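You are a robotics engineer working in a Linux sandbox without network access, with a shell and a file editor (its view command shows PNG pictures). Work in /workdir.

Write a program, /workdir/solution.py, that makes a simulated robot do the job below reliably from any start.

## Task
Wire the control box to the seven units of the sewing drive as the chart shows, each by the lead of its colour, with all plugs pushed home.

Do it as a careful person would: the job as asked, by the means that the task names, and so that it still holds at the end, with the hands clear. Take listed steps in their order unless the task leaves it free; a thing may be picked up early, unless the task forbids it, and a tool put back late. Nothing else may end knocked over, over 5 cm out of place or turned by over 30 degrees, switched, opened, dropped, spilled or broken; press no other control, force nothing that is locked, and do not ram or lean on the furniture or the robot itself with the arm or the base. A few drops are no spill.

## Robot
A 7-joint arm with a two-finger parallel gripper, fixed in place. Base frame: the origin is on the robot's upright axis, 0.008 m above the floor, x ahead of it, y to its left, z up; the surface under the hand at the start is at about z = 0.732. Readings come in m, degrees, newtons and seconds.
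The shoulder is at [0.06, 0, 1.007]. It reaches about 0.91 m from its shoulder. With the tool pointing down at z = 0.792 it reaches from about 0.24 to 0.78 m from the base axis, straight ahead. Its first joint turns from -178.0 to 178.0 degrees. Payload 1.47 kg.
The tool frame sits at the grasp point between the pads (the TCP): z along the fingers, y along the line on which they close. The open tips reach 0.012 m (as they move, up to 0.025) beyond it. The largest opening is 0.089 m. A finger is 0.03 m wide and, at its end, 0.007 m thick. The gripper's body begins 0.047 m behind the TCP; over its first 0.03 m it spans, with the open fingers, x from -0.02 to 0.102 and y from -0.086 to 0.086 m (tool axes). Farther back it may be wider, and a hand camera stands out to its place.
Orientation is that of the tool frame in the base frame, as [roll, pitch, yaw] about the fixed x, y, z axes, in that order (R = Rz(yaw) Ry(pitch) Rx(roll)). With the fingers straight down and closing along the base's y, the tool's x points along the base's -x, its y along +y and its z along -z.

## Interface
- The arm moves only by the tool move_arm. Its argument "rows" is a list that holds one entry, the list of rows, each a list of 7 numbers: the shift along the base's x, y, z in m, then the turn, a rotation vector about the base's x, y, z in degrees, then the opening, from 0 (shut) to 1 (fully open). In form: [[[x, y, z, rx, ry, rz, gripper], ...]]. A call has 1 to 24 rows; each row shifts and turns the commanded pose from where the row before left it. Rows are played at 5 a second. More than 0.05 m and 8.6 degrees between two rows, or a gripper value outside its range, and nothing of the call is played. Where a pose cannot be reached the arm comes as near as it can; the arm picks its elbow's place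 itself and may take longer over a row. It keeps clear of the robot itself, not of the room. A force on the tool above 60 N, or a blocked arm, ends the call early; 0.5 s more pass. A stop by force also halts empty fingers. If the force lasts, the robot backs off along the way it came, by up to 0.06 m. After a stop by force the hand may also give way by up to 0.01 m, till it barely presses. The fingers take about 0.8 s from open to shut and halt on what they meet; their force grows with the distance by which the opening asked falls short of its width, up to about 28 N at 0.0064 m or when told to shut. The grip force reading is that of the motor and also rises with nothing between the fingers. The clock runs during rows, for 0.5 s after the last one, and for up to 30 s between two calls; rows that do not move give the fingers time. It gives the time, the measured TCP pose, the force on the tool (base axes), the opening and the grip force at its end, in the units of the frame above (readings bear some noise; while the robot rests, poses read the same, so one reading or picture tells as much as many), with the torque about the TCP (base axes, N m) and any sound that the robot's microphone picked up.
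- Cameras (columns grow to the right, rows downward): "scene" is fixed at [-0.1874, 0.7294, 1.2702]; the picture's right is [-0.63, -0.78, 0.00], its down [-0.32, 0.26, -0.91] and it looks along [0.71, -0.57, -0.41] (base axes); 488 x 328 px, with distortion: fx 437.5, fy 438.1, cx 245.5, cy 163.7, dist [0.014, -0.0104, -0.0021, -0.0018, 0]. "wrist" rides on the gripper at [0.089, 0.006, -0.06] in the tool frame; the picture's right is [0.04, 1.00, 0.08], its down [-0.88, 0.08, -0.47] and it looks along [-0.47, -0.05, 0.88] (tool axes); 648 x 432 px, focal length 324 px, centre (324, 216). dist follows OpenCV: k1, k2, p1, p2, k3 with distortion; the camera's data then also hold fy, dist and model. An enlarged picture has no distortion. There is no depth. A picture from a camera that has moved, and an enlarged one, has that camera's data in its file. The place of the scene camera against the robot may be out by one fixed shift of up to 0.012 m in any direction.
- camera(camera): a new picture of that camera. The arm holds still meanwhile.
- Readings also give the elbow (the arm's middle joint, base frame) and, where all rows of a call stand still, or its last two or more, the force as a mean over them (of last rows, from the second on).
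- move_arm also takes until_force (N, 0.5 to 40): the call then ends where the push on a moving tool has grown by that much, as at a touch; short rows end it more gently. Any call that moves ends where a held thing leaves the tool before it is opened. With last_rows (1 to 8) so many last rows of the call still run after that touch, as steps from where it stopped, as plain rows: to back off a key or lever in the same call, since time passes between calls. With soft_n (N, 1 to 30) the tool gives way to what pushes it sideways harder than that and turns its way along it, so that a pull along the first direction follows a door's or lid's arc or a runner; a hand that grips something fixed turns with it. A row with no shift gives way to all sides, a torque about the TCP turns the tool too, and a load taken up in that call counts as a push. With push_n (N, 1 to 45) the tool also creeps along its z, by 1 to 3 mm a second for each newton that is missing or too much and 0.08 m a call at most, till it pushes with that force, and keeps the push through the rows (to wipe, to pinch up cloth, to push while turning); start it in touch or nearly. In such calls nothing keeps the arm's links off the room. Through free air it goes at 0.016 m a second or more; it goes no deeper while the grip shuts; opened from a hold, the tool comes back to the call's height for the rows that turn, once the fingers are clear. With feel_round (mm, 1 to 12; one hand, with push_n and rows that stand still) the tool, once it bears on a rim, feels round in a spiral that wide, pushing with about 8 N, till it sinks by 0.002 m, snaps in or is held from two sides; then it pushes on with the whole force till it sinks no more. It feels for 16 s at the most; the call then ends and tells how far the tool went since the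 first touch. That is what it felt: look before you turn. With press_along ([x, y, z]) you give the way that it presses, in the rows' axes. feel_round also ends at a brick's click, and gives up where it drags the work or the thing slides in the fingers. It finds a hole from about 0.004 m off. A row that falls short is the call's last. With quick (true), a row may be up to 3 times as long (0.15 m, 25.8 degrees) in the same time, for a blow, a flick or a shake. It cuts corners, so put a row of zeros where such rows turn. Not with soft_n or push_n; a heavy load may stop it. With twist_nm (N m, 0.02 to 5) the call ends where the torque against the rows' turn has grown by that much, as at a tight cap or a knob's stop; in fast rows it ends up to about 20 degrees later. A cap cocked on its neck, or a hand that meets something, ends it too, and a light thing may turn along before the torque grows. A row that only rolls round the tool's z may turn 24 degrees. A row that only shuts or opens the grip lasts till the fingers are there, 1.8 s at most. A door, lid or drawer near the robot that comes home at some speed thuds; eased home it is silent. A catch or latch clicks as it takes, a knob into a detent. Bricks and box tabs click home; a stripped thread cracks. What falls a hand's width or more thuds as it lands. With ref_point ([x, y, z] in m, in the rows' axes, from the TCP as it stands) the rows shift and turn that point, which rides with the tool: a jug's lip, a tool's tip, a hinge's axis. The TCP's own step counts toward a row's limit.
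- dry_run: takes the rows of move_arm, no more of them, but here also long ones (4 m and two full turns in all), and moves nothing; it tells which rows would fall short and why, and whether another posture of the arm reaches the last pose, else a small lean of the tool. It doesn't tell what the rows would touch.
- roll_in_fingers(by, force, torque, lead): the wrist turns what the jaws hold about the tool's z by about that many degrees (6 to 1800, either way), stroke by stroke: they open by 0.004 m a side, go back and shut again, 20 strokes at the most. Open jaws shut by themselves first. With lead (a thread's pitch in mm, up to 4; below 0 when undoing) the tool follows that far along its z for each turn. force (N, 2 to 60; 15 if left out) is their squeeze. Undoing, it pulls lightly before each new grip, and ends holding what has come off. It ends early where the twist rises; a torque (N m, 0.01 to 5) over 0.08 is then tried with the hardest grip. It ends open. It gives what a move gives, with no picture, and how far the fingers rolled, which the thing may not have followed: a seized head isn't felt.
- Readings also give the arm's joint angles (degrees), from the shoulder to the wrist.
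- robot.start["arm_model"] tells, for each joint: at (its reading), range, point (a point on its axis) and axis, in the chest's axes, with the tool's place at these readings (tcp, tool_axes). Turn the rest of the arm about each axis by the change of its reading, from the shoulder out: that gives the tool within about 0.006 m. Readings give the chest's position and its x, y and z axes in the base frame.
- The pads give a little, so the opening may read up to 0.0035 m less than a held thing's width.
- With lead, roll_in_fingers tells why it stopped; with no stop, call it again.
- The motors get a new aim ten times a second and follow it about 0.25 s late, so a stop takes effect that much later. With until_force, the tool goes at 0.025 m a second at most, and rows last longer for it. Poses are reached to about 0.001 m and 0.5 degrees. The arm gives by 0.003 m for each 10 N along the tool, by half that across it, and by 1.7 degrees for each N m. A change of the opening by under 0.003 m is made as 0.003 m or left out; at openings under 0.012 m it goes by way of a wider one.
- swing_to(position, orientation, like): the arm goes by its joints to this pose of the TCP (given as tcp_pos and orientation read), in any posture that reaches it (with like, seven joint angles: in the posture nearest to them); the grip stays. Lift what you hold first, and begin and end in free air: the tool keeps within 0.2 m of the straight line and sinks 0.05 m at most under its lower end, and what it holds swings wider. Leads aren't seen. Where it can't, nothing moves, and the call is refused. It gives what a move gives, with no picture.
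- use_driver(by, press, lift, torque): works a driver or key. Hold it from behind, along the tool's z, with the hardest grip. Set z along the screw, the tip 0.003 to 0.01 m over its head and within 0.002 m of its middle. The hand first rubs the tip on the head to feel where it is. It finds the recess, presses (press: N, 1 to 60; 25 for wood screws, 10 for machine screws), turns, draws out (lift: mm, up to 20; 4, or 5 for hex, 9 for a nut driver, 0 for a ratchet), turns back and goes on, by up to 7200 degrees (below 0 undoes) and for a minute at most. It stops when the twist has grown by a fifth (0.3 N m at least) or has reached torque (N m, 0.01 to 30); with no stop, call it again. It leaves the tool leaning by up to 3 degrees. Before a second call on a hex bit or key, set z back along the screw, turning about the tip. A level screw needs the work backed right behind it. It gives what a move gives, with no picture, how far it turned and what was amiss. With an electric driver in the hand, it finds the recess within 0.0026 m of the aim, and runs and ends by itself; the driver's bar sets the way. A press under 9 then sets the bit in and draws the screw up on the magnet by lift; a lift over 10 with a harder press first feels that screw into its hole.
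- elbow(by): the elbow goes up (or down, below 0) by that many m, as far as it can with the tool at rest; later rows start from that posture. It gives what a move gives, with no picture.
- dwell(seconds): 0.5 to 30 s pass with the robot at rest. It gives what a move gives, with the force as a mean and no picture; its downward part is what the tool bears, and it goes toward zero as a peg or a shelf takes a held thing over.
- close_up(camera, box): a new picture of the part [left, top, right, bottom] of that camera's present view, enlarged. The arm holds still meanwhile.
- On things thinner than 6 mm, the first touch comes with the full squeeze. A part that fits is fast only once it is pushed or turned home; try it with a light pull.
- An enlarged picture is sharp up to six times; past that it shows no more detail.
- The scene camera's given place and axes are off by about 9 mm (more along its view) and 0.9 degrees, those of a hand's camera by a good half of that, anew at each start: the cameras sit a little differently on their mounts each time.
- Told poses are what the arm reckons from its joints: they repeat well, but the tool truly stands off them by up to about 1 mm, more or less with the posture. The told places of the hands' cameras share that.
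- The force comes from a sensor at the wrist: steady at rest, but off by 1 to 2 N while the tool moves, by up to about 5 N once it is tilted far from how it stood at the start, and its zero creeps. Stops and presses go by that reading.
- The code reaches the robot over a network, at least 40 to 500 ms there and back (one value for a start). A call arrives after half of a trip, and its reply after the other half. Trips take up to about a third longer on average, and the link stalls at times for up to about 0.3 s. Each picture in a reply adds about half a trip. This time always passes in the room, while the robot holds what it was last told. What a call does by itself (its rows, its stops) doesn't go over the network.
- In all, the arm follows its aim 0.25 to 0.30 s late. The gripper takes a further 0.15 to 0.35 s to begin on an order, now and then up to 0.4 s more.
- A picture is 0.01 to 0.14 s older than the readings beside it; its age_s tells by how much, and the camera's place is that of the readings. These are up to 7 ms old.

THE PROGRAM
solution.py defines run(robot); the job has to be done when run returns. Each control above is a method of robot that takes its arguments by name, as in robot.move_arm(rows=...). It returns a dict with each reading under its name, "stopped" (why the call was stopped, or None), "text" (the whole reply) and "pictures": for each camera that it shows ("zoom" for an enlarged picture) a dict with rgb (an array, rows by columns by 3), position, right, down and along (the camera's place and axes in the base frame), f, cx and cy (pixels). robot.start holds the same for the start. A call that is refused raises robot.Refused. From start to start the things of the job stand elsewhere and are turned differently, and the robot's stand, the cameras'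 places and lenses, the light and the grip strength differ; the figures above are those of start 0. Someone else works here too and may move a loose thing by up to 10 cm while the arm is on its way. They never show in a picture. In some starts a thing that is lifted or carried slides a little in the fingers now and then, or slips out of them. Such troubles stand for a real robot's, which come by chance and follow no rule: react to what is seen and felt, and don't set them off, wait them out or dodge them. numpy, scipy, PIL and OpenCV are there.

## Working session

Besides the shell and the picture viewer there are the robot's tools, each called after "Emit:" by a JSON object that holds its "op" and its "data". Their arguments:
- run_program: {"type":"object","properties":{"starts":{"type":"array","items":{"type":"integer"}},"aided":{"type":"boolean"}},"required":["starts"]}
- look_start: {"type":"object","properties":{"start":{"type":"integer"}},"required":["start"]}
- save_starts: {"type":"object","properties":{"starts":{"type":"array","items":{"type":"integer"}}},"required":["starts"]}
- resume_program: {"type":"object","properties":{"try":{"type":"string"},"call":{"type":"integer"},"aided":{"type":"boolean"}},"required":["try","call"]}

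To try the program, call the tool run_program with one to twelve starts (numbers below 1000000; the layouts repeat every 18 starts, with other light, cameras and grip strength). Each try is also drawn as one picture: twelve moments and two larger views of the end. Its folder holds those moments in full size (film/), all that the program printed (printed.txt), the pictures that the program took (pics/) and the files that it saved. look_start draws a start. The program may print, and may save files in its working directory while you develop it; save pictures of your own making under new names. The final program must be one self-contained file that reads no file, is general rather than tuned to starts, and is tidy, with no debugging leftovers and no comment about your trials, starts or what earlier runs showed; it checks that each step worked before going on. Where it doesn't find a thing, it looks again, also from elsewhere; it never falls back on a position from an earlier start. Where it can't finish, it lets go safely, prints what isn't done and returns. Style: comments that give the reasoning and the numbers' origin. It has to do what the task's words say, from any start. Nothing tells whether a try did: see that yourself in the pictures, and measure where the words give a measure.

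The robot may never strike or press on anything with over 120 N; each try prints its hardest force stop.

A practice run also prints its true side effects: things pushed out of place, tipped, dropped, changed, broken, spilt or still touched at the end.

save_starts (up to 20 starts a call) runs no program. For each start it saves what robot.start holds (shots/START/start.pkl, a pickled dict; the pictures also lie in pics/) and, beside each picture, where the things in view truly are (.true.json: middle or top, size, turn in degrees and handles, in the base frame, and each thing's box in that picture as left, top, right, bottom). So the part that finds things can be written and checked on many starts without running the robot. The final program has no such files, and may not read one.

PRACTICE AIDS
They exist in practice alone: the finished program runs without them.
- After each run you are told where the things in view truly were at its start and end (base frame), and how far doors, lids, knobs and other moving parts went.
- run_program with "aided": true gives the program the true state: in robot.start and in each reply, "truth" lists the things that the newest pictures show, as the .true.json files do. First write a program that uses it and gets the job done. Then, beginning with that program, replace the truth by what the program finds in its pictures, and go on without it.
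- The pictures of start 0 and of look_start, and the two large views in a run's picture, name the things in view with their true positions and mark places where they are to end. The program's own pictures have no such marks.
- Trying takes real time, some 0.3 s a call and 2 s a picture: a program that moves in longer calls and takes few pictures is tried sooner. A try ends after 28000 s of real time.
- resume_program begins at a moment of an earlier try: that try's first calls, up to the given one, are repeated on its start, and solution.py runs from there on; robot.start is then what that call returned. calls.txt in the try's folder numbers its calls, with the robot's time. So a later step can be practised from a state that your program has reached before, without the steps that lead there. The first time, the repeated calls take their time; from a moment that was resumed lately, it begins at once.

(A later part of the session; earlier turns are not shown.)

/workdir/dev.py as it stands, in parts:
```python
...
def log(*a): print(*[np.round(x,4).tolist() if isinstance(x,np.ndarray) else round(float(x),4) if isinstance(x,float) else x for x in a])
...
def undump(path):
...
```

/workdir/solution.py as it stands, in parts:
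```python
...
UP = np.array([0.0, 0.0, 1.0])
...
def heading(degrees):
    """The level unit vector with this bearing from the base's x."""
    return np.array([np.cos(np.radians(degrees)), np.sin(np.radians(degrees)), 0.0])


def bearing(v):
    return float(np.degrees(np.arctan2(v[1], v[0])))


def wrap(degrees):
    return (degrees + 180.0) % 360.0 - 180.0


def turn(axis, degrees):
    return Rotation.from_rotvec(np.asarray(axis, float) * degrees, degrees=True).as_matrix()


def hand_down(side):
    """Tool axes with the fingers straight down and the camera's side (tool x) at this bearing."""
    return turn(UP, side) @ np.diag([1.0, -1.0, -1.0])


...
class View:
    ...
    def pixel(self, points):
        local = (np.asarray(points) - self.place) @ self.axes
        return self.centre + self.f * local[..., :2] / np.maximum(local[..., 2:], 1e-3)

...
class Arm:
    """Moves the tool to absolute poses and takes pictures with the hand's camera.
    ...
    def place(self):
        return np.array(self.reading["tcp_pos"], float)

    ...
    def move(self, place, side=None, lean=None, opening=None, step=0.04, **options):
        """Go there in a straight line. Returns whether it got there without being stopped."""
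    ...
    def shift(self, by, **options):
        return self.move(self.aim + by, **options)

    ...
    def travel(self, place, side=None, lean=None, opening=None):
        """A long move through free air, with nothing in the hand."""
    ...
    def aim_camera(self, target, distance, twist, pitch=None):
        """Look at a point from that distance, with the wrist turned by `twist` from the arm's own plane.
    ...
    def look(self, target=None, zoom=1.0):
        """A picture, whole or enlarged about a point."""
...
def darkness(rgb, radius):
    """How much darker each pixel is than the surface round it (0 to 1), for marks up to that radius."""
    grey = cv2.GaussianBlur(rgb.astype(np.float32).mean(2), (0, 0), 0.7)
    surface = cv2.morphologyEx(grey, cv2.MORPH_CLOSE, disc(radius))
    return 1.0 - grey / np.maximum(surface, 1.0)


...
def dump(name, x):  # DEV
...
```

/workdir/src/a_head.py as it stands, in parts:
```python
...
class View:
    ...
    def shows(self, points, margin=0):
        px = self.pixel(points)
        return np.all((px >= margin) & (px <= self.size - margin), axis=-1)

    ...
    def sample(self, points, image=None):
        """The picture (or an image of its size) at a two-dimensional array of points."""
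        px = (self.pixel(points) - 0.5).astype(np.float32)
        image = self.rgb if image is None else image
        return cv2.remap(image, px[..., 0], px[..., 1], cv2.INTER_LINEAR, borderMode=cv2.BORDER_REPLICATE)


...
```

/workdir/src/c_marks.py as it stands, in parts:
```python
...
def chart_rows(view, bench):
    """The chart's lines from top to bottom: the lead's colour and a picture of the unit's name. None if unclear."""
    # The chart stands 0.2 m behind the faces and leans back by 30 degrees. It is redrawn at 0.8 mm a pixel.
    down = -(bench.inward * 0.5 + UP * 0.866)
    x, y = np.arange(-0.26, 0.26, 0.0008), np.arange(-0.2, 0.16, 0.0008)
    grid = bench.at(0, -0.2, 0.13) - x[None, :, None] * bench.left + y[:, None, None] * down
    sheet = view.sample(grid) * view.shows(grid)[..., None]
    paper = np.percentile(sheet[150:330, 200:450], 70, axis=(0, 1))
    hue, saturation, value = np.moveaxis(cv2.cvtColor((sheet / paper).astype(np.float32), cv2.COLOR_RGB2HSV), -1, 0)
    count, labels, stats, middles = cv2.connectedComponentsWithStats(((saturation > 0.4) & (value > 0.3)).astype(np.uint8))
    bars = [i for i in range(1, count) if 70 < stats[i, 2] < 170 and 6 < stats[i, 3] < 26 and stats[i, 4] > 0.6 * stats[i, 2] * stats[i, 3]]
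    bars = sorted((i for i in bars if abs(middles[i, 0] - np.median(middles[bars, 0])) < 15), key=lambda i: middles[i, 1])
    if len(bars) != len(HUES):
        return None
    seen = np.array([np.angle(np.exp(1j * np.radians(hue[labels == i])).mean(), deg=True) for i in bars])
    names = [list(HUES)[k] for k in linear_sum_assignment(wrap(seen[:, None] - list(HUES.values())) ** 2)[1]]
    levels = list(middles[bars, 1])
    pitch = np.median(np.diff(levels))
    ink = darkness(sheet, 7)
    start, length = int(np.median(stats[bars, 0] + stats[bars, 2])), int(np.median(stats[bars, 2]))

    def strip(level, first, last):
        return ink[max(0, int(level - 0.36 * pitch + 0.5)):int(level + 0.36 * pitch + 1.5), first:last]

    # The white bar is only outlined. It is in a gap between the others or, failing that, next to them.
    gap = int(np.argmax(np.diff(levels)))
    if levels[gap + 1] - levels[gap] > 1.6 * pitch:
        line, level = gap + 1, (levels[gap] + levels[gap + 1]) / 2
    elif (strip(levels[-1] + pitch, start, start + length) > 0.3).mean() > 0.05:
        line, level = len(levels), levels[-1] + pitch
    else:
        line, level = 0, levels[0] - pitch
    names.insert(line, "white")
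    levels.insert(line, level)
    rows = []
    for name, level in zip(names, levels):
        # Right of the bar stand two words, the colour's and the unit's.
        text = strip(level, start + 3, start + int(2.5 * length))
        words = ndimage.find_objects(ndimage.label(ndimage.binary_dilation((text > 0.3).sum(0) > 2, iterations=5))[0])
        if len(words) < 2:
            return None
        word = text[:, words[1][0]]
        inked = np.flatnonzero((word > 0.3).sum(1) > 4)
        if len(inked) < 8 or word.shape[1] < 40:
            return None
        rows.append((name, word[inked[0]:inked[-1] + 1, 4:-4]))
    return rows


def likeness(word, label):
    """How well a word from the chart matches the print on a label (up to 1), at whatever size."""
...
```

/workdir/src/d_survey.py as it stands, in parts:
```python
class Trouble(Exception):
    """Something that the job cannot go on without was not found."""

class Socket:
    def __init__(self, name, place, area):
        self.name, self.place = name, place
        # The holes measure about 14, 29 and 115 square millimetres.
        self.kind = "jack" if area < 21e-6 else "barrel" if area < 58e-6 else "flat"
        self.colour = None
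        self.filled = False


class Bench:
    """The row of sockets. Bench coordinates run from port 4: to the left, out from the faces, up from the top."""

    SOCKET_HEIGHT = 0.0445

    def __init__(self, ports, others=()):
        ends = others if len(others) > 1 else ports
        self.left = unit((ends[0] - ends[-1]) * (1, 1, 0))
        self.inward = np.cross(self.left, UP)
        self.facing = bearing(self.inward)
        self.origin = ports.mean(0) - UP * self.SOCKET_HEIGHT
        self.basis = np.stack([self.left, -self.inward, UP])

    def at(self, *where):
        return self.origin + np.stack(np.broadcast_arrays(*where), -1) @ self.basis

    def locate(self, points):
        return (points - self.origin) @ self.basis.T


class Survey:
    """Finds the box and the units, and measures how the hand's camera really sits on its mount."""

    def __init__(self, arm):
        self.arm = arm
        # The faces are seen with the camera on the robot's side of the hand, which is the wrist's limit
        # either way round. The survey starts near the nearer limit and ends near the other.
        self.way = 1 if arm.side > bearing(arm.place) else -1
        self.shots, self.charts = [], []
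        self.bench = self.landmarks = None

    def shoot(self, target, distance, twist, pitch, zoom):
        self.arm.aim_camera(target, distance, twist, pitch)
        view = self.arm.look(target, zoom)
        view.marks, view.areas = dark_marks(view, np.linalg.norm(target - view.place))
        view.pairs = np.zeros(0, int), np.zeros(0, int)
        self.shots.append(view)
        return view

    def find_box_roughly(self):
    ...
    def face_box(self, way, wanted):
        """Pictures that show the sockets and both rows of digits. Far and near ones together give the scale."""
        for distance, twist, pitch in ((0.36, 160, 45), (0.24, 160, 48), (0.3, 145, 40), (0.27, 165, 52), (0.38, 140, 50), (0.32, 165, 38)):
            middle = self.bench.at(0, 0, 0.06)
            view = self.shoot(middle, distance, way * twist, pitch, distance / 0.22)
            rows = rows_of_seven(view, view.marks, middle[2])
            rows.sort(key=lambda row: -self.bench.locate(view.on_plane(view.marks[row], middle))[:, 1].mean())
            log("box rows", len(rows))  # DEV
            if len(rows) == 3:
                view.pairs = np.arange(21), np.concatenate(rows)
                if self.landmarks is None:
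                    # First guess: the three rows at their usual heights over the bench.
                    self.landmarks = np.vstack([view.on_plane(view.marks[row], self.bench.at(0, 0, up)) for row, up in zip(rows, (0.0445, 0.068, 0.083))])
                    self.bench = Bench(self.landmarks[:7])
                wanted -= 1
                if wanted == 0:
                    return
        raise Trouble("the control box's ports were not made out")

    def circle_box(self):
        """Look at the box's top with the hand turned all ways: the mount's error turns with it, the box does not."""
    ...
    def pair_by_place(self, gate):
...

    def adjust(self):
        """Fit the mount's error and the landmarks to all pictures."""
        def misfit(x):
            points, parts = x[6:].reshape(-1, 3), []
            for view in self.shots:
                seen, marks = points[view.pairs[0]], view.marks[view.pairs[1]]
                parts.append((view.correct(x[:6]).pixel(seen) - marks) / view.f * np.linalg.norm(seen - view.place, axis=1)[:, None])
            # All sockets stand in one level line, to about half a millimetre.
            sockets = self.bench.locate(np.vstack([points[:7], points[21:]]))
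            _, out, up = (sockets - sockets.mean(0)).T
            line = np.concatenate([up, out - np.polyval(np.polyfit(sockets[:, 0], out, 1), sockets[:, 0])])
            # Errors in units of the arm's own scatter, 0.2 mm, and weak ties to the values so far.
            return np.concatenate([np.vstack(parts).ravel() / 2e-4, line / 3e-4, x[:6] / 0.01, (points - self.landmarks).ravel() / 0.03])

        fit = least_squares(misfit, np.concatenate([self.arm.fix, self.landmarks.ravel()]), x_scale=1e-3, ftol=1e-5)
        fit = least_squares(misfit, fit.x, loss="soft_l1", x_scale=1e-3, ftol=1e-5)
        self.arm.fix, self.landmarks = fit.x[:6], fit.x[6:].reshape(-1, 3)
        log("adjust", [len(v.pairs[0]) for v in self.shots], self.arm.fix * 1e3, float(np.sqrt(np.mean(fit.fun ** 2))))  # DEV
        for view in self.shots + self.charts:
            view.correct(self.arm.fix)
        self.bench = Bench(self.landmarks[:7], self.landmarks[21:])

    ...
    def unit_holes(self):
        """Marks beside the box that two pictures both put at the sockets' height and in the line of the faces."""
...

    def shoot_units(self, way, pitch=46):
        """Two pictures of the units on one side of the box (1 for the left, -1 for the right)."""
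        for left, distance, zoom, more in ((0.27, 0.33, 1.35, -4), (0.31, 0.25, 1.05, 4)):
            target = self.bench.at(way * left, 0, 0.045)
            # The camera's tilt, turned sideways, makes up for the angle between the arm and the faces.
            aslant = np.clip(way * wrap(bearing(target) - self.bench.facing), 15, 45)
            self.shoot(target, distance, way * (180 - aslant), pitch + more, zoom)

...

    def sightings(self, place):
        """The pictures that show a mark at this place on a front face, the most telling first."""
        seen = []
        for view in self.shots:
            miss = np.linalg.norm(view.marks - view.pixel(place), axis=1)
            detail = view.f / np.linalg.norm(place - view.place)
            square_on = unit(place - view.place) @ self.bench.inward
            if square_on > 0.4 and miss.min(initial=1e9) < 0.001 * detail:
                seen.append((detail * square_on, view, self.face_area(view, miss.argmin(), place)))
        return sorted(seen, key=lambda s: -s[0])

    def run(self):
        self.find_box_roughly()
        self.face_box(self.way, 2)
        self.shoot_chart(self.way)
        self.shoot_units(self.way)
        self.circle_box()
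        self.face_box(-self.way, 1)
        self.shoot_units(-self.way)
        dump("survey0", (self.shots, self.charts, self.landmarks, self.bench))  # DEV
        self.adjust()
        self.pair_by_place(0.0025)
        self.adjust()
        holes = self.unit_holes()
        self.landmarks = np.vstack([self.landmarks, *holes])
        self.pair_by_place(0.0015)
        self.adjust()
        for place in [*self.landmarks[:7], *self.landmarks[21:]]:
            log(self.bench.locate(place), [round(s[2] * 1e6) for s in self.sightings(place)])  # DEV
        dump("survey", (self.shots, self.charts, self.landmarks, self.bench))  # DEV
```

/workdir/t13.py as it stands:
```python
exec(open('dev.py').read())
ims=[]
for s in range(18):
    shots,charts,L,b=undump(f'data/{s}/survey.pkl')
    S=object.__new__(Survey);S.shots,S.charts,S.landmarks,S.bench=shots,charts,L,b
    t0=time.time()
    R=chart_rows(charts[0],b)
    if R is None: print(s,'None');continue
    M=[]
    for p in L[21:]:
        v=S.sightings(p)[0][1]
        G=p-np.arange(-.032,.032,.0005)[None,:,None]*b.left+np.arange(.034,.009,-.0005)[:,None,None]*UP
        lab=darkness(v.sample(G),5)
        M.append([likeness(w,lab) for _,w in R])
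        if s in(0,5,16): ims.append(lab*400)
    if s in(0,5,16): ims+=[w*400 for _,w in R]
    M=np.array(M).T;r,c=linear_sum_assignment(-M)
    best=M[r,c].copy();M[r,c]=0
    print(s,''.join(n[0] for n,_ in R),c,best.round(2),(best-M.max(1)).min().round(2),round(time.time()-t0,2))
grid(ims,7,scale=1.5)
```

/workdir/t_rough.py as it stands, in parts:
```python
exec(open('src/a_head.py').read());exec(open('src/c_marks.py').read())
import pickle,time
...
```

View /workdir/v/m.png

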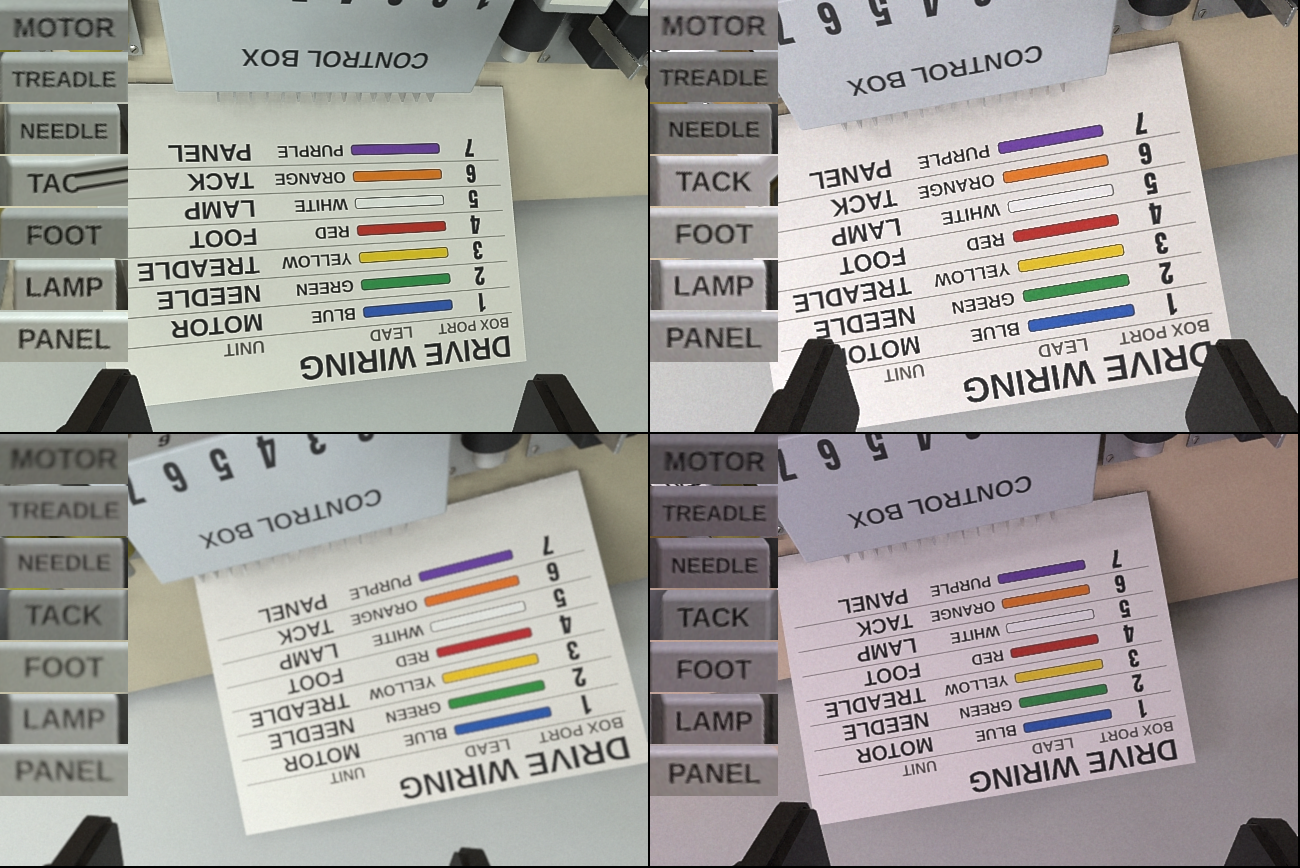

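```bash
cd /workdir && python - <<'E'
s=open('src/c_marks.py').read()
s=s.replace("((saturation > 0.4) & (value > 0.3))","((saturation > 0.4) & (value > 0.22))")
s=s.replace("""    start, length = int(""","""    ink /= np.percentile(ink[int(levels[0]):int(levels[-1]), int(middles[bars[0], 0]) + 90:][:, :200], 98)
    start, length = int(""")
s=s.replace("> 0.3).mean() > 0.05","> 0.4).mean() > 0.05").replace("(text > 0.3)","(text > 0.4)").replace("(word > 0.3)","(word > 0.4)")
open('src/c_marks.py','w').write(s)
E
python t13.py | awk '{print $1,$2,$10,$11,$12,$13,$14,$15,$16,$17}'
cat > t14.py <<'E'
exec(open('dev.py').read())
for s in range(18):
    V,b,fix,P,C=undump(f'data/{s}/over.pkl')
    l=np.arange(-.4,.4,.004);o=np.arange(.2,.45,.001)
    G=b.at(l[None],o[:,None],0)
    prof=[]
    for v in V:
        im=np.log(v.sample(G).astype(np.float32)+8);ok=v.shows(G,3)
        d=np.linalg.norm(im[4:]-im[:-4],axis=2);d[~(ok[4:]&ok[:-4])]=np.nan
        prof.append(d)
    p=np.nan_to_num(np.nanpercentile(np.hstack(prof),25,axis=1));k=p.argmax()
    print(s,o[k+2].round(3),p[k].round(2),np.delete(p,range(k-8,k+8)).max().round(2),end=' | ')
E
python t14.py 2>/dev/null
```

```text
0 bgyrwop [0.94 0.92 0.95 0.96 0.96 0.96 0.96] 0.33
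1 bgyrwop [0.94 0.97 0.96 0.96 0.96 0.66 0.95] 0.14
2 bgyrwop [0.92 0.95 0.96 0.98 0.94 0.96 0.88] 0.28
3 bgyrwop [0.91 0.98 0.96 0.97 0.96 0.97 0.95] 0.31
4 bgyrwop [0.91 0.93 0.92 0.93 0.92 0.92 0.9 ]
5 bgyrwop [0.9 0.95 0.95 0.96 0.97 0.96 0.95] 0.31
6 bgyrwop [0.9 0.91 0.94 0.95 0.9 0.94 0.9 ]
7 bgyrwop [0.43 0.94 0.96 0.97 0.95 0.97 0.96] -0.14
8 bgyrwop [0.93 0.93 0.93 0.98 0.96 0.95 0.95] 0.31
9 bgyrwop [0.92 0.96 0.95 0.98 0.94 0.98 0.96] 0.34
10 bgyrwop [0.91 0.93 0.93 0.96 0.93 0.94 0.93] 0.29
11 bgyrwop [0.92 0.93 0.94 0.94 0.96 0.95 0.95] 0.33
12 None        
13 bgyrwop [0.91 0.95 0.93 0.95 0.96 0.97 0.95] 0.36
14 bgyrwop [0.95 0.97 0.97 0.97 0.97 0.96 0.94] 0.32
15 bgyrwop [0.92 0.93 0.93 0.98 0.95 0.96 0.95] 0.35
16 bgyrwop [0.91 0.93 0.96 0.95 0.94 0.97 0.95] 0.33
17 bgyrwop [0.92 0.94 0.94 0.97 0.95 0.94 0.95] 0.31
0 0.332 0.56 0.02 | 1 0.335 0.46 0.05 | 2 0.332 0.27 0.06 | 3 0.331 0.12 0.02 | 4 0.331 0.4 0.08 | 5 0.334 0.24 0.12 | 6 0.335 0.48 0.07 | 7 0.333 0.16 0.05 | 8 0.334 0.26 0.03 | 9 0.331 0.18 0.05 | 10 0.329 0.3 0.03 | 11 0.335 0.47 0.04 | 12 0.335 0.2 0.04 | 13 0.331 0.28 0.03 | 14 0.332 0.37 0.02 | 15 0.333 0.17 0.05 | 16 0.333 0.26 0.03 | 17 0.332 0.17 0.05 | 
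```

```bash
cd /workdir && cat > t14.py <<'E'
exec(open('dev.py').read())
import inspect
src=open('src/c_marks.py').read().replace("        return None","        globals().update(locals());return None")
exec(src)
shots,charts,L,b=undump(f'data/12/survey.pkl')
chart_rows(charts[0],b)
print(bars,stats[stats[:,4]>300],paper)
try: print(words,name)
except Exception as e: print(e)
E
python t14.py
```

```text
[1, 2, 3, 4, 5, 6] [[     0      0    650    450 285002]
 [   174    135    107     12   1149]
 [   174    166    105     12   1016]
 [   173    196    107     14   1238]
 [   172    227    107     13   1136]
 [   171    288    107     15   1222]
 [   171    320    106     13   1059]
 [   558    435     61     15    678]] [201. 186. 195.]
[(slice(1, 71, None),), (slice(107, 121, None),), (slice(124, 191, None),)] white
```

```bash
cd /workdir && sed -i 's/(text > 0.4).sum(0) > 2, iterations=5/(text > 0.4).sum(0) > 1, iterations=7/; s/inked\[-1\] + 1, 4:-4\]/inked[-1] + 1, 6:-6]/' src/c_marks.py && python t13.py | awk '{print $1,$2,$10,$11,$12,$13,$14,$15,$16,$17}'; cat e4.py e5.py | head -150; cat kin.py | head -40
```

```text
0 bgyrwop [0.94 0.92 0.95 0.96 0.96 0.96 0.96] 0.33
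1 bgyrwop [0.94 0.97 0.96 0.96 0.96 0.66 0.95] 0.14
2 bgyrwop [0.92 0.95 0.96 0.98 0.94 0.96 0.92] 0.33
3 bgyrwop [0.91 0.95 0.96 0.95 0.96 0.96 0.96] 0.31
4 bgyrwop [0.91 0.9 0.92 0.92 0.92 0.89 0.9 ]
5 bgyrwop [0.9 0.95 0.95 0.96 0.95 0.96 0.94] 0.27
6 bgyrwop [0.9 0.91 0.94 0.95 0.9 0.93 0.91] 0.26
7 bgyrwop [0.38 0.92 0.96 0.97 0.95 0.96 0.95] -0.15
8 bgyrwop [0.93 0.95 0.93 0.98 0.96 0.95 0.94] 0.31
9 bgyrwop [0.92 0.96 0.95 0.98 0.94 0.96 0.96] 0.34
10 bgyrwop [0.91 0.93 0.93 0.95 0.93 0.94 0.93] 0.29
11 bgyrwop [0.92 0.93 0.94 0.94 0.96 0.95 0.95] 0.33
12 bgyrwop [0.91 0.86 0.83 0.91 0.89 0.89 0.8 ]
13 bgyrwop [0.94 0.95 0.92 0.95 0.96 0.97 0.95] 0.36
14 bgyrwop [0.95 0.97 0.96 0.98 0.97 0.94 0.95] 0.32
15 bgyrwop [0.92 0.93 0.93 0.98 0.95 0.94 0.95] 0.35
16 bgyrwop [0.91 0.93 0.96 0.95 0.94 0.97 0.95] 0.33
17 bgyrwop [0.92 0.94 0.94 0.97 0.95 0.97 0.95] 0.31
def run(robot):
    x=X(robot)
    ph=-101;d=U(ph);sh=np.array([0.436,-0.3264,0]);Y=ph-180
    G=sh-d*0.019
    x.turn_to(G+[0,0,.85],0,Y,0.3)
    x.go(G+[0,0,.775],Rt(Y),hold=1)
    x.go(G+[0,0,.75],Rt(Y),until_force=3)
    x.go(x.cp+[0,0,.001],Rt(Y),hold=1)
    z=x.pose()[0][2]
    x.grip(0)
    x.go(G+[0,0,.83],Rt(Y),hold=1)
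    p=x.cam();x.zoom_at(x.pose()[0]+d*.02-[0,0,.019],4,pic=p)
    n=U(2.7);t=U(92.7);S=np.array([0.597,-0.01,0.7757]);zz=S[2]+z-0.738
    A=S-n*(0.019+0.012);A[2]=zz;R=Rt(-177.3)
    x.turn_to(A-n*.04+[0,0,.03],Y,-177.3)
    log('A',A)
    for dy,dz in [(4,0),(3,0),(2,0),(1,0),(-1,0),(-2,0),(-3,0),(0,3),(0,2),(0,1),(0,-1),(0,-2),(0,-3)]:
        B=A+t*dy*1e-3+[0,0,dz*1e-3]
        x.go(B-n*.005,R,hold=1);e0=x.pose()[0]-A
        x.go(B+n*.012,R,until_force=4);e=x.pose()[0]-A
        log('OFF',dy,dz,'start',np.round([e0@t*1e3,e0[2]*1e3],1),'end',np.round([e@n*1e3,e@t*1e3,e[2]*1e3],1),x.r['contact_force'])
        x.go(B-n*.005,R)
    x.go(A-n*.003,R,hold=1)
    for k in range(14):
        x.rows([[*(n*.002),0,0,0,0],[0]*7,[0]*7])
        if 'heard' in x.r: break
    p=x.cam()
    x.go(x.pose()[0],R)
    x.grip(0.3)
    x.go(x.cp+[0,0,.05]);x.go(x.cp-n*.085)
    p=x.cam();x.zoom_at(S,3,pic=p)
def run(robot):
    arm=Arm(robot)
    sg=np.sign(arm.side)
    view=arm.first_view
    az0=bearing(arm.place)
    for az in (az0,az0+35,az0-35,az0+70,az0-70,None):
        px,_=dark_marks(view,0.38);rows=rows_of_seven(view,px,0.82)
        if rows: break
        eye=heading(az)*0.33+UP*1.12
        arm.aim_camera(eye,az+150*sg,heading(az)*0.62+UP*.78)
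        view=arm.look()
    P=np.mean([view.on_plane(px[r],UP*.82) for r in rows],0)
    t=unit(P[0]-P[6]);n=np.cross(t,UP);O=P[3]-UP*.035+n*.01
    log('rough',O,bearing(n),az)
    def see(target,back,up,left,u=150,zoom=None,aim=True):
        eye=target-n*back+UP*up+t*left
        ok=arm.aim_camera(eye,bearing(target)+u*sg,target if aim else None)
        v=arm.look(target,zoom) if zoom else arm.look()
        log('view',target,back,up,left,u,ok)
    see(O,.24,.22,.06*sg,zoom=1.5)
    see(O,.17,.15,-.04*sg)
    see(O+n*.2+UP*.09,.45,.27,0,zoom=1.5)
    for s in (-sg,sg):
        see(O+t*s*.28,.22,.20,-s*.10,zoom=1.3)
        see(O+t*s*.32,.18,.14,-s*.03)
    T=O+UP*.04+n*.018
    for u in (110,55,0,-55,-110):
        sd=bearing(O)+u*sg
        arm.aim_camera(T+heading(sd)*.09+UP*.2,sd);arm.look(T,1.3)
    for s in (.33,0,-.33):
        arm.aim_camera(O+t*s-n*.01+UP*.25,bearing(n));arm.look()
    dump('fr',(O,n,t))
import numpy as np,pickle
from scipy.spatial.transform import Rotation as Rot
from scipy.optimize import least_squares
S=pickle.load(open('shots/0/start.pkl','rb'))
M=S['arm_model'];chest=np.array(S['chest position'])
def fk(q,all=False):
    R=np.eye(3);t=np.zeros(3);pts=[]
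    for a,p,q0,qi in zip(M['axis'],M['point'],M['at'],q):
        a=np.array(a);p=np.array(p);pts.append(R@p+t+chest)
        Ri=Rot.from_rotvec(a/np.linalg.norm(a)*np.radians(qi-q0)).as_matrix()
        t=t+R@(p-Ri@p);R=R@Ri
    T=np.array(M['tool_axes']).T
    if all: return R@np.array(M['tcp'])+t+chest,R@T,np.array(pts)
    return R@np.array(M['tcp'])+t+chest,R@T
def Rt(yaw,pitch=0):
    return Rot.from_euler('z',yaw,degrees=True).as_matrix()@Rot.from_euler('y',-pitch,degrees=True).as_matrix()@np.diag([-1,1,-1.])
def ik(p,R,q0,w=1e-4,fix=None):
    def f(q):
        a,B=fk(q)
        r=[*(a-p)*10,*Rot.from_matrix(B@R.T).as_rotvec(),*(w*(q-np.array(q0)))]
        if fix: r.append((q[fix[0]]-fix[1])*.01)
        return r
    s=least_squares(f,q0);return s.x,np.abs(s.fun[:6]).max()
if __name__=='__main__':
    np.set_printoptions(precision=3,suppress=True,linewidth=150)
    print(fk([69.1, -46.8, -91.2, 143.2, -60.9, 55.9, -157.4]))
    print(fk([0]*7,True))
    for p in ([.3,0,.76],[.45,0,.76],[.6,0,.8],[.7,0,.8],[.75,0,.8],[.4,0,1.05],[.45,0,.9]):
        q,e=ik(np.array(p),Rt(0),[0,20,0,110,0,50,-180]);print(p,q,round(e,4))
        for j5 in (180,150,120):
            q,e=ik(np.array(p),Rt(0),[0,20,0,110,j5,-50,0],fix=(4,j5));print('   flip',q,round(e,4),fk(q,True)[2][3])
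```

```bash
cd /workdir && python - <<'E'
s=open('src/d_survey.py').read()
old=s[s.index("class Socket:"):s.index("class Bench:")]
s=s.replace(old,'''class Socket:
    def __init__(self, name, place, colour, kind):
        self.name, self.place, self.colour, self.kind = name, place, colour, kind
        self.filled = False
        self.misses = 0


''')
s=s.replace('''    SOCKET_HEIGHT = 0.0445
''','''    SOCKET_HEIGHT = 0.043   # as the pictures of the faces show it, with the plate that the housings stand on
''')
s=s.replace('''        self.basis = np.stack([self.left, -self.inward, UP])
''','''        self.basis = np.stack([self.left, -self.inward, UP])
        self.depth = 0.25   # out to the front edge, till that has been seen
''')
s=s.replace('''        return (points - self.origin) @ self.basis.T
''','''        return (points - self.origin) @ self.basis.T

    def find_edge(self, views):
        """The front edge is the one change of colour that runs the whole length of the bench."""
        out = np.arange(0.2, 0.5, 0.001)
        grid = self.at(np.arange(-0.4, 0.4, 0.004)[None], out[:, None], 0)
        steps = []
        for view in views:
            picture, shown = np.log(view.sample(grid) + 8.0), view.shows(grid, 3)
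            steps.append(np.ma.array(np.linalg.norm(picture[4:] - picture[:-4], axis=2), mask=~(shown[4:] & shown[:-4])))
        steps = np.ma.hstack(steps)
        self.depth = float(out[2 + np.argmax(np.ma.median(steps, axis=1).filled(0) * (steps.count(1) > 100))])
''')
s=s.replace("(0.0445, 0.068, 0.083)","(0.043, 0.067, 0.081)")
s=s.replace('''    def adjust(self):
        """Fit the mount's error and the landmarks to all pictures."""''','''    def adjust(self, top=None):
        """Fit the mount's error and the landmarks to all pictures, and to the bench's height once that is felt."""''')
s=s.replace('''            # Errors in units''','''            if top is not None:
                line = np.append(line, 4 * (points[:7, 2].mean() - top - Bench.SOCKET_HEIGHT))
            # Errors in units''')
old=s[s.index("    def shoot_units"):s.index("    def sightings")]
s=s.replace(old,'''    def shoot_units(self, way, pitch=46, farther=0.0):
        """Two pictures of the units on one side of the box (1 for the left, -1 for the right)."""
        for left, distance, zoom, more in ((0.27, 0.33, 1.35, -4), (0.31, 0.25, 1.05, 4)):
            target = self.bench.at(way * (left + farther), 0, 0.045)
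            # The camera's tilt, turned sideways, makes up for the angle between the arm and the faces.
            aslant = np.clip(way * wrap(bearing(target) - self.bench.facing), 15, 45)
            self.shoot(target, distance, way * (180 - aslant), pitch + more, zoom)

    def shoot_chart(self, way, distance=0.42, pitch=52):
        middle = self.bench.at(0, -0.2, 0.15)
        self.arm.aim_camera(middle, distance, way * 160, pitch)
        self.charts.append(self.arm.look(middle, distance / 0.3))

''')
old=s[s.index("    def run(self):"):]
s=s.replace(old,'''    def hole_area(self, place):
        return float(np.median([area for _, _, area in self.sightings(place)[:3]] or [np.nan]))

    def label(self, place):
        """The print over a socket, square on, at half a millimetre a pixel. None if no picture has all of it."""
        grid = place - np.arange(-0.032, 0.032, 0.0005)[None, :, None] * self.bench.left + np.arange(0.034, 0.009, -0.0005)[:, None, None] * UP
        return next((darkness(view.sample(grid), 5) for _, view, _ in self.sightings(place) if view.shows(grid).all()), None)

    def read_chart(self):
        """For each port, its lead's colour and the landmark of its unit's socket. None unless the reading is sure."""
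        labels = {k: self.label(self.landmarks[k]) for k in range(21, len(self.landmarks))}
        units = [k for k, label in labels.items() if label is not None]
        for chart in self.charts[::-1] if len(units) >= 7 else ():
            rows = chart_rows(chart, self.bench)
            if rows:
                alike = np.array([[likeness(word, labels[k]) for k in units] for _, word in rows])
                lines, picks = linear_sum_assignment(-alike)
                log("chart", [name for name, _ in rows], picks, alike[lines, picks].round(2))  # DEV
                # The same word scores about 0.9 and another one under 0.7. Six sure names leave the seventh.
                if np.sum(alike[lines, picks] > 0.75) >= (6 if len(units) == 7 else 7):
                    return [(colour, units[pick]) for (colour, _), pick in zip(rows, picks)]
        return None

    def run(self):
        self.find_box_roughly()
        self.face_box(self.way, 2)
        self.shoot_chart(self.way)
        self.shoot_units(self.way)
        self.circle_box()
        self.face_box(-self.way, 1)
        self.shoot_units(-self.way)
        self.adjust()
        self.pair_by_place(0.0025)
        self.adjust()
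        for again in ((40, 0.06, 0.45), (52, -0.04, 0.38), (44, 0.12, 0.42), None):
            self.landmarks = np.vstack([self.landmarks[:21], *self.unit_holes()])
            self.pair_by_place(0.0015)
            self.adjust()
            self.wiring = self.read_chart()
            if self.wiring:
                dump("survey", (self.shots, self.charts, self.landmarks, self.bench))  # DEV
                return
            if again:
                pitch, farther, distance = again
                for way in (self.way, -self.way):
                    self.shoot_units(way, pitch, farther)
                    self.shoot_chart(way, distance, pitch + 8)
        raise Trouble("the chart could not be matched with the units' labels")

    def sockets(self):
        """The fourteen sockets, two by two."""
        sockets = []
        for port, (colour, other) in enumerate(self.wiring):
            # The three kinds of hole measure about 14, 29 and 115 square millimetres.
            area = np.nanmean([self.hole_area(self.landmarks[k]) for k in (port, other)])
            kind = "jack" if area < 21e-6 else "barrel" if area < 58e-6 else "flat"
            sockets.append(Socket(f"port {port + 1}", self.landmarks[port], colour, kind))
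            sockets.append(Socket(f"the unit for port {port + 1}", self.landmarks[other], colour, kind))
        return sockets
''')
s=s.replace("self.bench = self.landmarks = None","self.bench = self.landmarks = self.wiring = None")
open('src/d_survey.py','w').write(s)
E
cat > e9.py <<'E'
def run(robot):
    arm=Arm(robot)
    s=Survey(arm);s.run();b=s.bench
    S=s.sockets()
    for k in S: log(k.name,k.colour,k.kind,b.locate(k.place))
    arm.travel(b.at(0,.15,.15),b.facing,np.zeros(3),.018)
    arm.move(b.at(.1,.08,.04));arm.move(b.at(.1,.08,.015),until_force=3)
    top=arm.place[2]-.0255;log('top',top,b.origin)
    arm.shift(UP*.03)
    s.adjust(top);b=s.bench;log(b.origin)
    for left in (0,.375):
      for yaw,roll in ((90,0),(90,10),(90,15),(90,20),(90,25),(90,30),(60,0),(60,15),(60,25),(30,0),(30,15),(0,0),(0,15)):
        side=b.facing+yaw
        ax=heading(side)
        lean=(ax if yaw else b.left)*-roll   # top away from the faces
        R=turn(lean,1)@hand_down(side)
        if R[:,2]@b.inward<0: lean=-lean;R=turn(lean,1)@hand_down(side)
        tip=lambda o,h:b.at(left,o,h+.016*np.sin(np.radians(roll)))-R[:,2]*.0249
        arm.move(tip(.075,.03),side,lean)
        arm.move(tip(.075,.002),until_force=3)
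        arm.move(tip(.0,.002),until_force=4)
        log('CLEAR',left,yaw,roll,b.locate(arm.place+R[:,2]*.0249),arm.force,arm.reading['moment'])
        arm.move(tip(.075,.03))
E
cat src/*.py e9.py > solution.py
```

```text
(no output)
```

Emit:
{"op": "run_program", "data": {"starts": [12], "aided": true}}

```text
start 12: the program ran to its end; ended at 232 s after 134 calls; force stops 0; side effects: none; picture: runs/017_start12/film.png
truly, at the start (base frame, m): blue lead middle [0.198, 0.525, 0.74]; blue plug middle [0.022, 0.712, 0.743], turned 43.0 degrees; blue plug middle [0.371, 0.335, 0.743], turned -137.0 degrees; green lead middle [0.35, 0.556, 0.74]; green plug middle [0.49, 0.363, 0.743], turned 168.0 degrees; yellow lead middle [0.184, 0.428, 0.74]; yellow plug middle [-0.011, 0.579, 0.743], turned 58.0 degrees; yellow plug middle [0.351, 0.264, 0.743], turned -84.0 degrees; red lead middle [0.283, 0.466, 0.741]; red plug middle [0.092, 0.588, 0.743], turned 95.0 degrees; red plug middle [0.455, 0.29, 0.743], turned -123.0 degrees; white lead middle [0.24, 0.301, 0.74]; white plug middle [0.077, 0.492, 0.743], turned 27.0 degrees; white plug middle [0.396, 0.105, 0.743], turned -161.0 degrees; orange lead middle [0.294, 0.498, 0.74]; orange plug middle [0.115, 0.678, 0.743], turned 62.0 degrees
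truly, at the end (base frame, m): blue lead middle [0.198, 0.525, 0.74]; blue plug middle [0.022, 0.712, 0.743], turned 43.0 degrees; blue plug middle [0.371, 0.335, 0.743], turned -137.0 degrees; green lead middle [0.357, 0.561, 0.74]; green plug middle [0.193, 0.729, 0.743], turned 26.0 degrees; green plug middle [0.489, 0.367, 0.743], turned 165.0 degrees; yellow lead middle [0.184, 0.428, 0.74]; yellow plug middle [-0.011, 0.579, 0.743], turned 58.0 degrees; yellow plug middle [0.351, 0.264, 0.743], turned -84.0 degrees; red lead middle [0.283, 0.466, 0.741]; red plug middle [0.092, 0.588, 0.743], turned 95.0 degrees; red plug middle [0.455, 0.29, 0.743], turned -122.0 degrees; white lead middle [0.24, 0.301, 0.74]; white plug middle [0.077, 0.492, 0.743], turned 27.0 degrees; white plug middle [0.396, 0.105, 0.743], turned -161.0 degrees; orange lead middle [0.294, 0.498, 0.74]
```

```bash
cd /workdir && grep -v '^    ' runs/017_start12/log.txt; grep -B1 CLEAR runs/017_start12/log.txt | grep mv | cut -c1-220 | head -30
```

```text
box rows 3
box rows 3
circle [0.0176]
circle [0.0229]
circle [0.02]
box rows 3
adjust [21, 21, 0, 0, 7, 7, 7, 21, 0, 0] [-2.873, 3.4674, 9.9761, -4.0401, -4.5106, 7.8617] 0.7279
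adjust [21, 21, 6, 1, 7, 7, 7, 21, 7, 3] [-2.8116, 3.5284, 10.1912, -4.0645, -4.7846, 8.011] 0.7545
adjust [23, 23, 9, 4, 7, 7, 7, 24, 11, 7] [-2.9172, 3.445, 10.1833, -4.4341, -4.398, 8.0259] 0.7205
chart ['blue', 'green', 'yellow', 'red', 'white', 'orange', 'purple'] [0, 2, 1, 4, 5, 3, 6] [0.9, 0.86, 0.86, 0.9, 0.91, 0.9, 0.78]
port 1 blue flat [0.1001, 0.0001, 0.043]
the unit for port 1 blue flat [0.3753, 0.0, 0.043]
port 2 green jack [0.0668, -0.0001, 0.0429]
the unit for port 2 green jack [0.1852, 0.0001, 0.043]
port 3 yellow jack [0.0334, 0.0001, 0.043]
the unit for port 3 yellow jack [0.2702, 0.0, 0.0428]
port 4 red barrel [-0.0, -0.0, 0.0431]
the unit for port 4 red barrel [-0.2652, 0.0001, 0.0431]
port 5 white barrel [-0.0334, -0.0001, 0.0429]
the unit for port 5 white barrel [-0.3403, -0.0, 0.0431]
port 6 orange barrel [-0.0668, -0.0, 0.043]
the unit for port 6 orange barrel [-0.1852, 0.0001, 0.0432]
port 7 purple flat [-0.1001, 0.0001, 0.0432]
the unit for port 7 purple flat [-0.4206, 0.0, 0.043]
top 0.7374 [0.4432, 0.5261, 0.7375]
adjust [23, 23, 9, 4, 7, 7, 7, 24, 11, 7] [-2.9213, 3.3557, 10.2691, -4.4962, -4.3663, 8.0266] 0.7222
[0.4432, 0.5261, 0.7374]
CLEAR 0 90 0 [-0.0003, 0.0604, 0.0028] [-1.4, -1.7, 0.9] [0.12, -0.12, -0.04]
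CLEAR 0 90 10 [0.0007, 0.0468, 0.0048] [0.3, 0.1, -0.1] [-0.03, 0.05, 0.02]
CLEAR 0 90 15 [0.0002, 0.0342, 0.0069] [0.5, 0.5, -0.5] [-0.04, 0.04, 0.03]
CLEAR 0 90 20 [0.0006, 0.0226, 0.0086] [-0.9, -1.6, 1.4] [0.12, -0.1, 0.03]
CLEAR 0 90 25 [0.0007, 0.0175, 0.0092] [-0.5, -0.4, 0.0] [0.02, 0.01, 0.06]
CLEAR 0 90 30 [-0.0009, 0.0158, 0.0109] [-0.8, -1.3, 1.6] [0.04, -0.01, 0.04]
CLEAR 0 60 0 [-0.0006, 0.0551, 0.0017] [-0.1, -0.2, -0.1] [0.02, -0.01, 0.0]
CLEAR 0 60 15 [-0.0003, 0.0327, 0.0063] [-0.2, 0.1, -0.2] [-0.03, -0.02, 0.0]
CLEAR 0 60 25 [0.0008, 0.0199, 0.0092] [-0.5, -0.6, 0.2] [0.0, 0.02, 0.03]
CLEAR 0 30 0 [-0.0001, 0.0441, 0.002] [-0.2, -0.2, -0.2] [0.01, -0.01, 0.0]
CLEAR 0 30 15 [0.0001, 0.0216, 0.0067] [0.0, 0.7, 1.2] [-0.01, -0.02, -0.01]
CLEAR 0 0 0 [-0.0006, 0.0277, 0.004] [-1.5, -1.7, 1.7] [0.13, -0.12, 0.03]
CLEAR 0 0 15 [0.0006, 0.0143, 0.006] [-0.8, -0.8, 0.2] [0.02, -0.04, 0.01]
CLEAR 0.375 90 0 [0.3236, 0.076, 0.0295] [-0.2, 0.1, -0.2] [-0.01, -0.03, 0.0]
CLEAR 0.375 90 10 [0.3425, 0.0759, 0.0282] [0.2, -0.3, -0.2] [0.05, 0.03, 0.02]
CLEAR 0.375 90 15 [0.3742, 0.0629, 0.0066] [-0.4, 0.2, -0.2] [-0.02, -0.06, 0.01]
CLEAR 0.375 90 20 [0.3744, 0.0429, 0.0089] [0.1, 0.0, -0.2] [0.0, 0.02, 0.04]
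CLEAR 0.375 90 25 [0.3734, 0.0232, 0.0074] [0.3, 0.1, -0.4] [0.0, 0.04, 0.06]
CLEAR 0.375 90 30 [0.3761, 0.0162, 0.0112] [-1.3, -0.4, -0.2] [0.0, -0.05, 0.05]
CLEAR 0.375 60 0 [0.3711, 0.0641, 0.0046] [-0.5, -0.9, 1.8] [-0.05, 0.02, 0.03]
CLEAR 0.375 60 15 [0.3725, 0.0726, 0.006] [-0.2, -0.1, -0.3] [0.01, -0.03, 0.02]
CLEAR 0.375 60 25 [0.3715, 0.0774, 0.0087] [-0.1, 0.2, 0.0] [-0.05, 0.0, 0.01]
CLEAR 0.375 30 0 [0.3691, 0.0801, 0.0045] [-0.1, 0.3, -0.1] [-0.03, -0.01, 0.01]
CLEAR 0.375 30 15 [0.3623, 0.0758, 0.0252] [0.4, 0.1, -0.9] [-0.01, 0.02, 0.03]
CLEAR 0.375 0 0 [0.3707, 0.0781, 0.005] [0.0, 0.4, -0.1] [-0.06, 0.0, 0.01]
CLEAR 0.375 0 15 [0.3748, 0.0638, 0.006] [0.0, 0.3, -0.2] [-0.05, 0.0, 0.02]
    mv 55.4 [0.3976, 0.4866, 0.7651] [179.7, 0.2, 130.4] F [-1.4, -1.7, 0.9] w 0.018 [37, 40, 21, 98, -20, 45, -63] {'until_force': 4} stopped in row 1: the force on the tool changed by 
    mv 62.1 [0.404, 0.4933, 0.7667] [169.9, -0.1, 130.5] F [0.3, 0.1, -0.1] w 0.0185 [38, 37, 18, 106, -25, 32, -57] {'until_force': 4} stopped in row 1: the force on the tool changed by 
    mv 69.1 [0.4123, 0.4998, 0.7684] [164.7, 0.3, 130.8] F [0.5, 0.5, -0.5] w 0.0185 [40, 36, 16, 108, -30, 25, -53] {'until_force': 4} stopped in row 2: the force on the tool changed by 
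    mv 76.7 [0.4192, 0.5063, 0.7694] [159.8, 0.1, 130.7] F [-0.9, -1.6, 1.4] w 0.0185 [42, 36, 12, 109, -36, 19, -47] {'until_force': 4} stopped in row 2: the force on the tool changed by 
    mv 84.5 [0.4215, 0.5084, 0.7692] [154.9, -0.1, 130.6] F [-0.5, -0.4, 0.0] w 0.018 [46, 36, 7, 111, -44, 12, -38] {'until_force': 4} stopped in row 2: the force on the tool changed by 
    mv 92.4 [0.4224, 0.507, 0.7699] [150.0, 0.1, 130.6] F [-0.8, -1.3, 1.6] w 0.0175 [52, 35, -1, 112, -56, 5, -24] {'until_force': 4} stopped in row 2: the force on the tool changed by 
    mv 100.3 [0.4018, 0.4898, 0.764] [179.9, -0.1, 100.5] F [-0.1, -0.2, -0.1] w 0.0185 [39, 41, 19, 96, -17, 46, -35] {'until_force': 4} stopped in row 1: the force on the tool changed by 
    mv 107.7 [0.4123, 0.5034, 0.7678] [165.0, 0.2, 100.6] F [-0.2, 0.1, -0.2] w 0.0185 [47, 38, 11, 102, -32, 34, -19] {'until_force': 4} stopped in row 2: the force on the tool changed by 
    mv 115.6 [0.4173, 0.5118, 0.7692] [154.9, 0.1, 100.7] F [-0.5, -0.6, 0.2] w 0.018 [54, 37, 4, 104, -46, 29, -4] {'until_force': 4} stopped in row 2: the force on the tool changed by 
    mv 123.7 [0.4098, 0.4973, 0.7643] [-179.9, -0.2, 70.5] F [-0.2, -0.2, -0.2] w 0.0185 [43, 42, 15, 93, -13, 47, -8] {'until_force': 4} stopped in row 2: the force on the tool changed by 
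    mv 131.8 [0.4207, 0.5142, 0.7682] [164.9, -0.1, 70.7] F [0.0, 0.7, 1.2] w 0.0185 [53, 43, 7, 90, -28, 47, 7] {'until_force': 4} stopped in row 2: the force on the tool changed by 
    mv 140.1 [0.4226, 0.5076, 0.7663] [179.9, -0.1, 40.8] F [-1.5, -1.7, 1.7] w 0.0185 [47, 44, 10, 88, -9, 49, 19] {'until_force': 4} stopped in row 2: the force on the tool changed by 
    mv 148.5 [0.4271, 0.513, 0.7675] [-179.9, -14.9, 40.9] F [-0.8, -0.8, 0.2] w 0.0185 [49, 38, 6, 103, -16, 25, 26] {'until_force': 4} stopped in row 2: the force on the tool changed by 
    mv 155.3 [0.1747, 0.7221, 0.7918] [177.8, -0.6, 118.5] F [-0.2, 0.1, -0.2] w 0.0185 [79, 75, 12, 28, -13, 76, -34] {'until_force': 4}  {'out of reach, approached as far as the arm can': 'row 1 (row 1: the arm is stre
    mv 159.3 [0.1592, 0.7336, 0.7901] [175.2, -0.9, 122.3] F [0.2, -0.3, -0.2] w 0.0185 [83, 77, 1, 25, -4, 75, -38] {'until_force': 4}  {'out of reach, approached as far as the arm can': 'row 1 (row 1: the arm is stretc
    mv 164.8 [0.1468, 0.7648, 0.7681] [164.9, -0.1, 130.7] F [-0.4, 0.2, -0.2] w 0.0185 [88, 80, -7, 25, -5, 64, -42] {'until_force': 4}  {'out of reach, approached as far as the arm can': 'row 1 (row 1: the arm is stret
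    mv 173.3 [0.1603, 0.7766, 0.7697] [160.1, -0.2, 130.6] F [0.1, 0.0, -0.2] w 0.0185 [88, 82, -10, 22, -6, 62, -40] {'until_force': 4}  {'out of reach, approached as far as the arm can': 'row 1 (row 1: the arm is stret
    mv 181.4 [0.1743, 0.7874, 0.7674] [155.2, -0.1, 130.6] F [0.3, 0.1, -0.4] w 0.0185 [89, 84, -15, 23, -4, 57, -40] {'until_force': 4}  {'out of reach, approached as far as the arm can': 'row 2 (row 2: the arm is stret
    mv 191.0 [0.1764, 0.7927, 0.7702] [149.6, 0.0, 130.6] F [-1.3, -0.4, -0.2] w 0.018 [93, 76, -20, 39, -6, 46, -35] {'until_force': 4} stopped in row 2: the force on the tool changed by {'out of reach, approached as fa
    mv 197.9 [0.1528, 0.7659, 0.7669] [164.7, -5.4, 112.6] F [-0.5, -0.9, 1.8] w 0.0185 [89, 77, -10, 31, -2, 61, -23] {'until_force': 4} stopped in row 1: the force on the tool changed by {'out of reach, approached as f
    mv 203.4 [0.1391, 0.7602, 0.7675] [164.7, -4.2, 109.0] F [-0.2, -0.1, -0.3] w 0.0185 [89, 84, -12, 18, -1, 69, -19] {'until_force': 4}  {'out of reach, approached as far as the arm can': 'row 1 (row 1: the arm is str
    mv 209.2 [0.1321, 0.7556, 0.7687] [161.6, -2.4, 106.7] F [-0.1, 0.2, 0.0] w 0.0185 [92, 82, -16, 21, -1, 69, -15] {'until_force': 4}  {'out of reach, approached as far as the arm can': 'row 1 (row 1: the arm is stret
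    mv 214.0 [0.142, 0.7539, 0.7668] [162.4, -3.6, 102.3] F [-0.1, 0.3, -0.1] w 0.0185 [91, 83, -17, 20, 0, 70, -12] {'until_force': 4}  {'out of reach, approached as far as the arm can': 'row 1 (row 1: the arm is stretc
    mv 218.1 [0.1436, 0.7537, 0.7867] [162.4, -3.6, 101.8] F [0.4, 0.1, -0.9] w 0.0185 [92, 79, -16, 25, 0, 70, -12] {'until_force': 4}  {'out of reach, approached as far as the arm can': 'row 1 (row 1: the arm is stretc
    mv 223.2 [0.1424, 0.7564, 0.7673] [162.0, -5.7, 97.0] F [0.0, 0.4, -0.1] w 0.0185 [92, 82, -16, 23, -1, 68, -5] {'until_force': 4}  {'out of reach, approached as far as the arm can': 'row 1 (row 1: the arm is stretch
    mv 230.3 [0.1457, 0.7646, 0.7675] [-179.8, -14.9, 40.8] F [0.0, 0.3, -0.2] w 0.0185 [90, 82, -19, 22, 8, 66, 46] {'until_force': 4}  {'out of reach, approached as far as the arm can': 'row 1 (row 1: the arm is stretc
```

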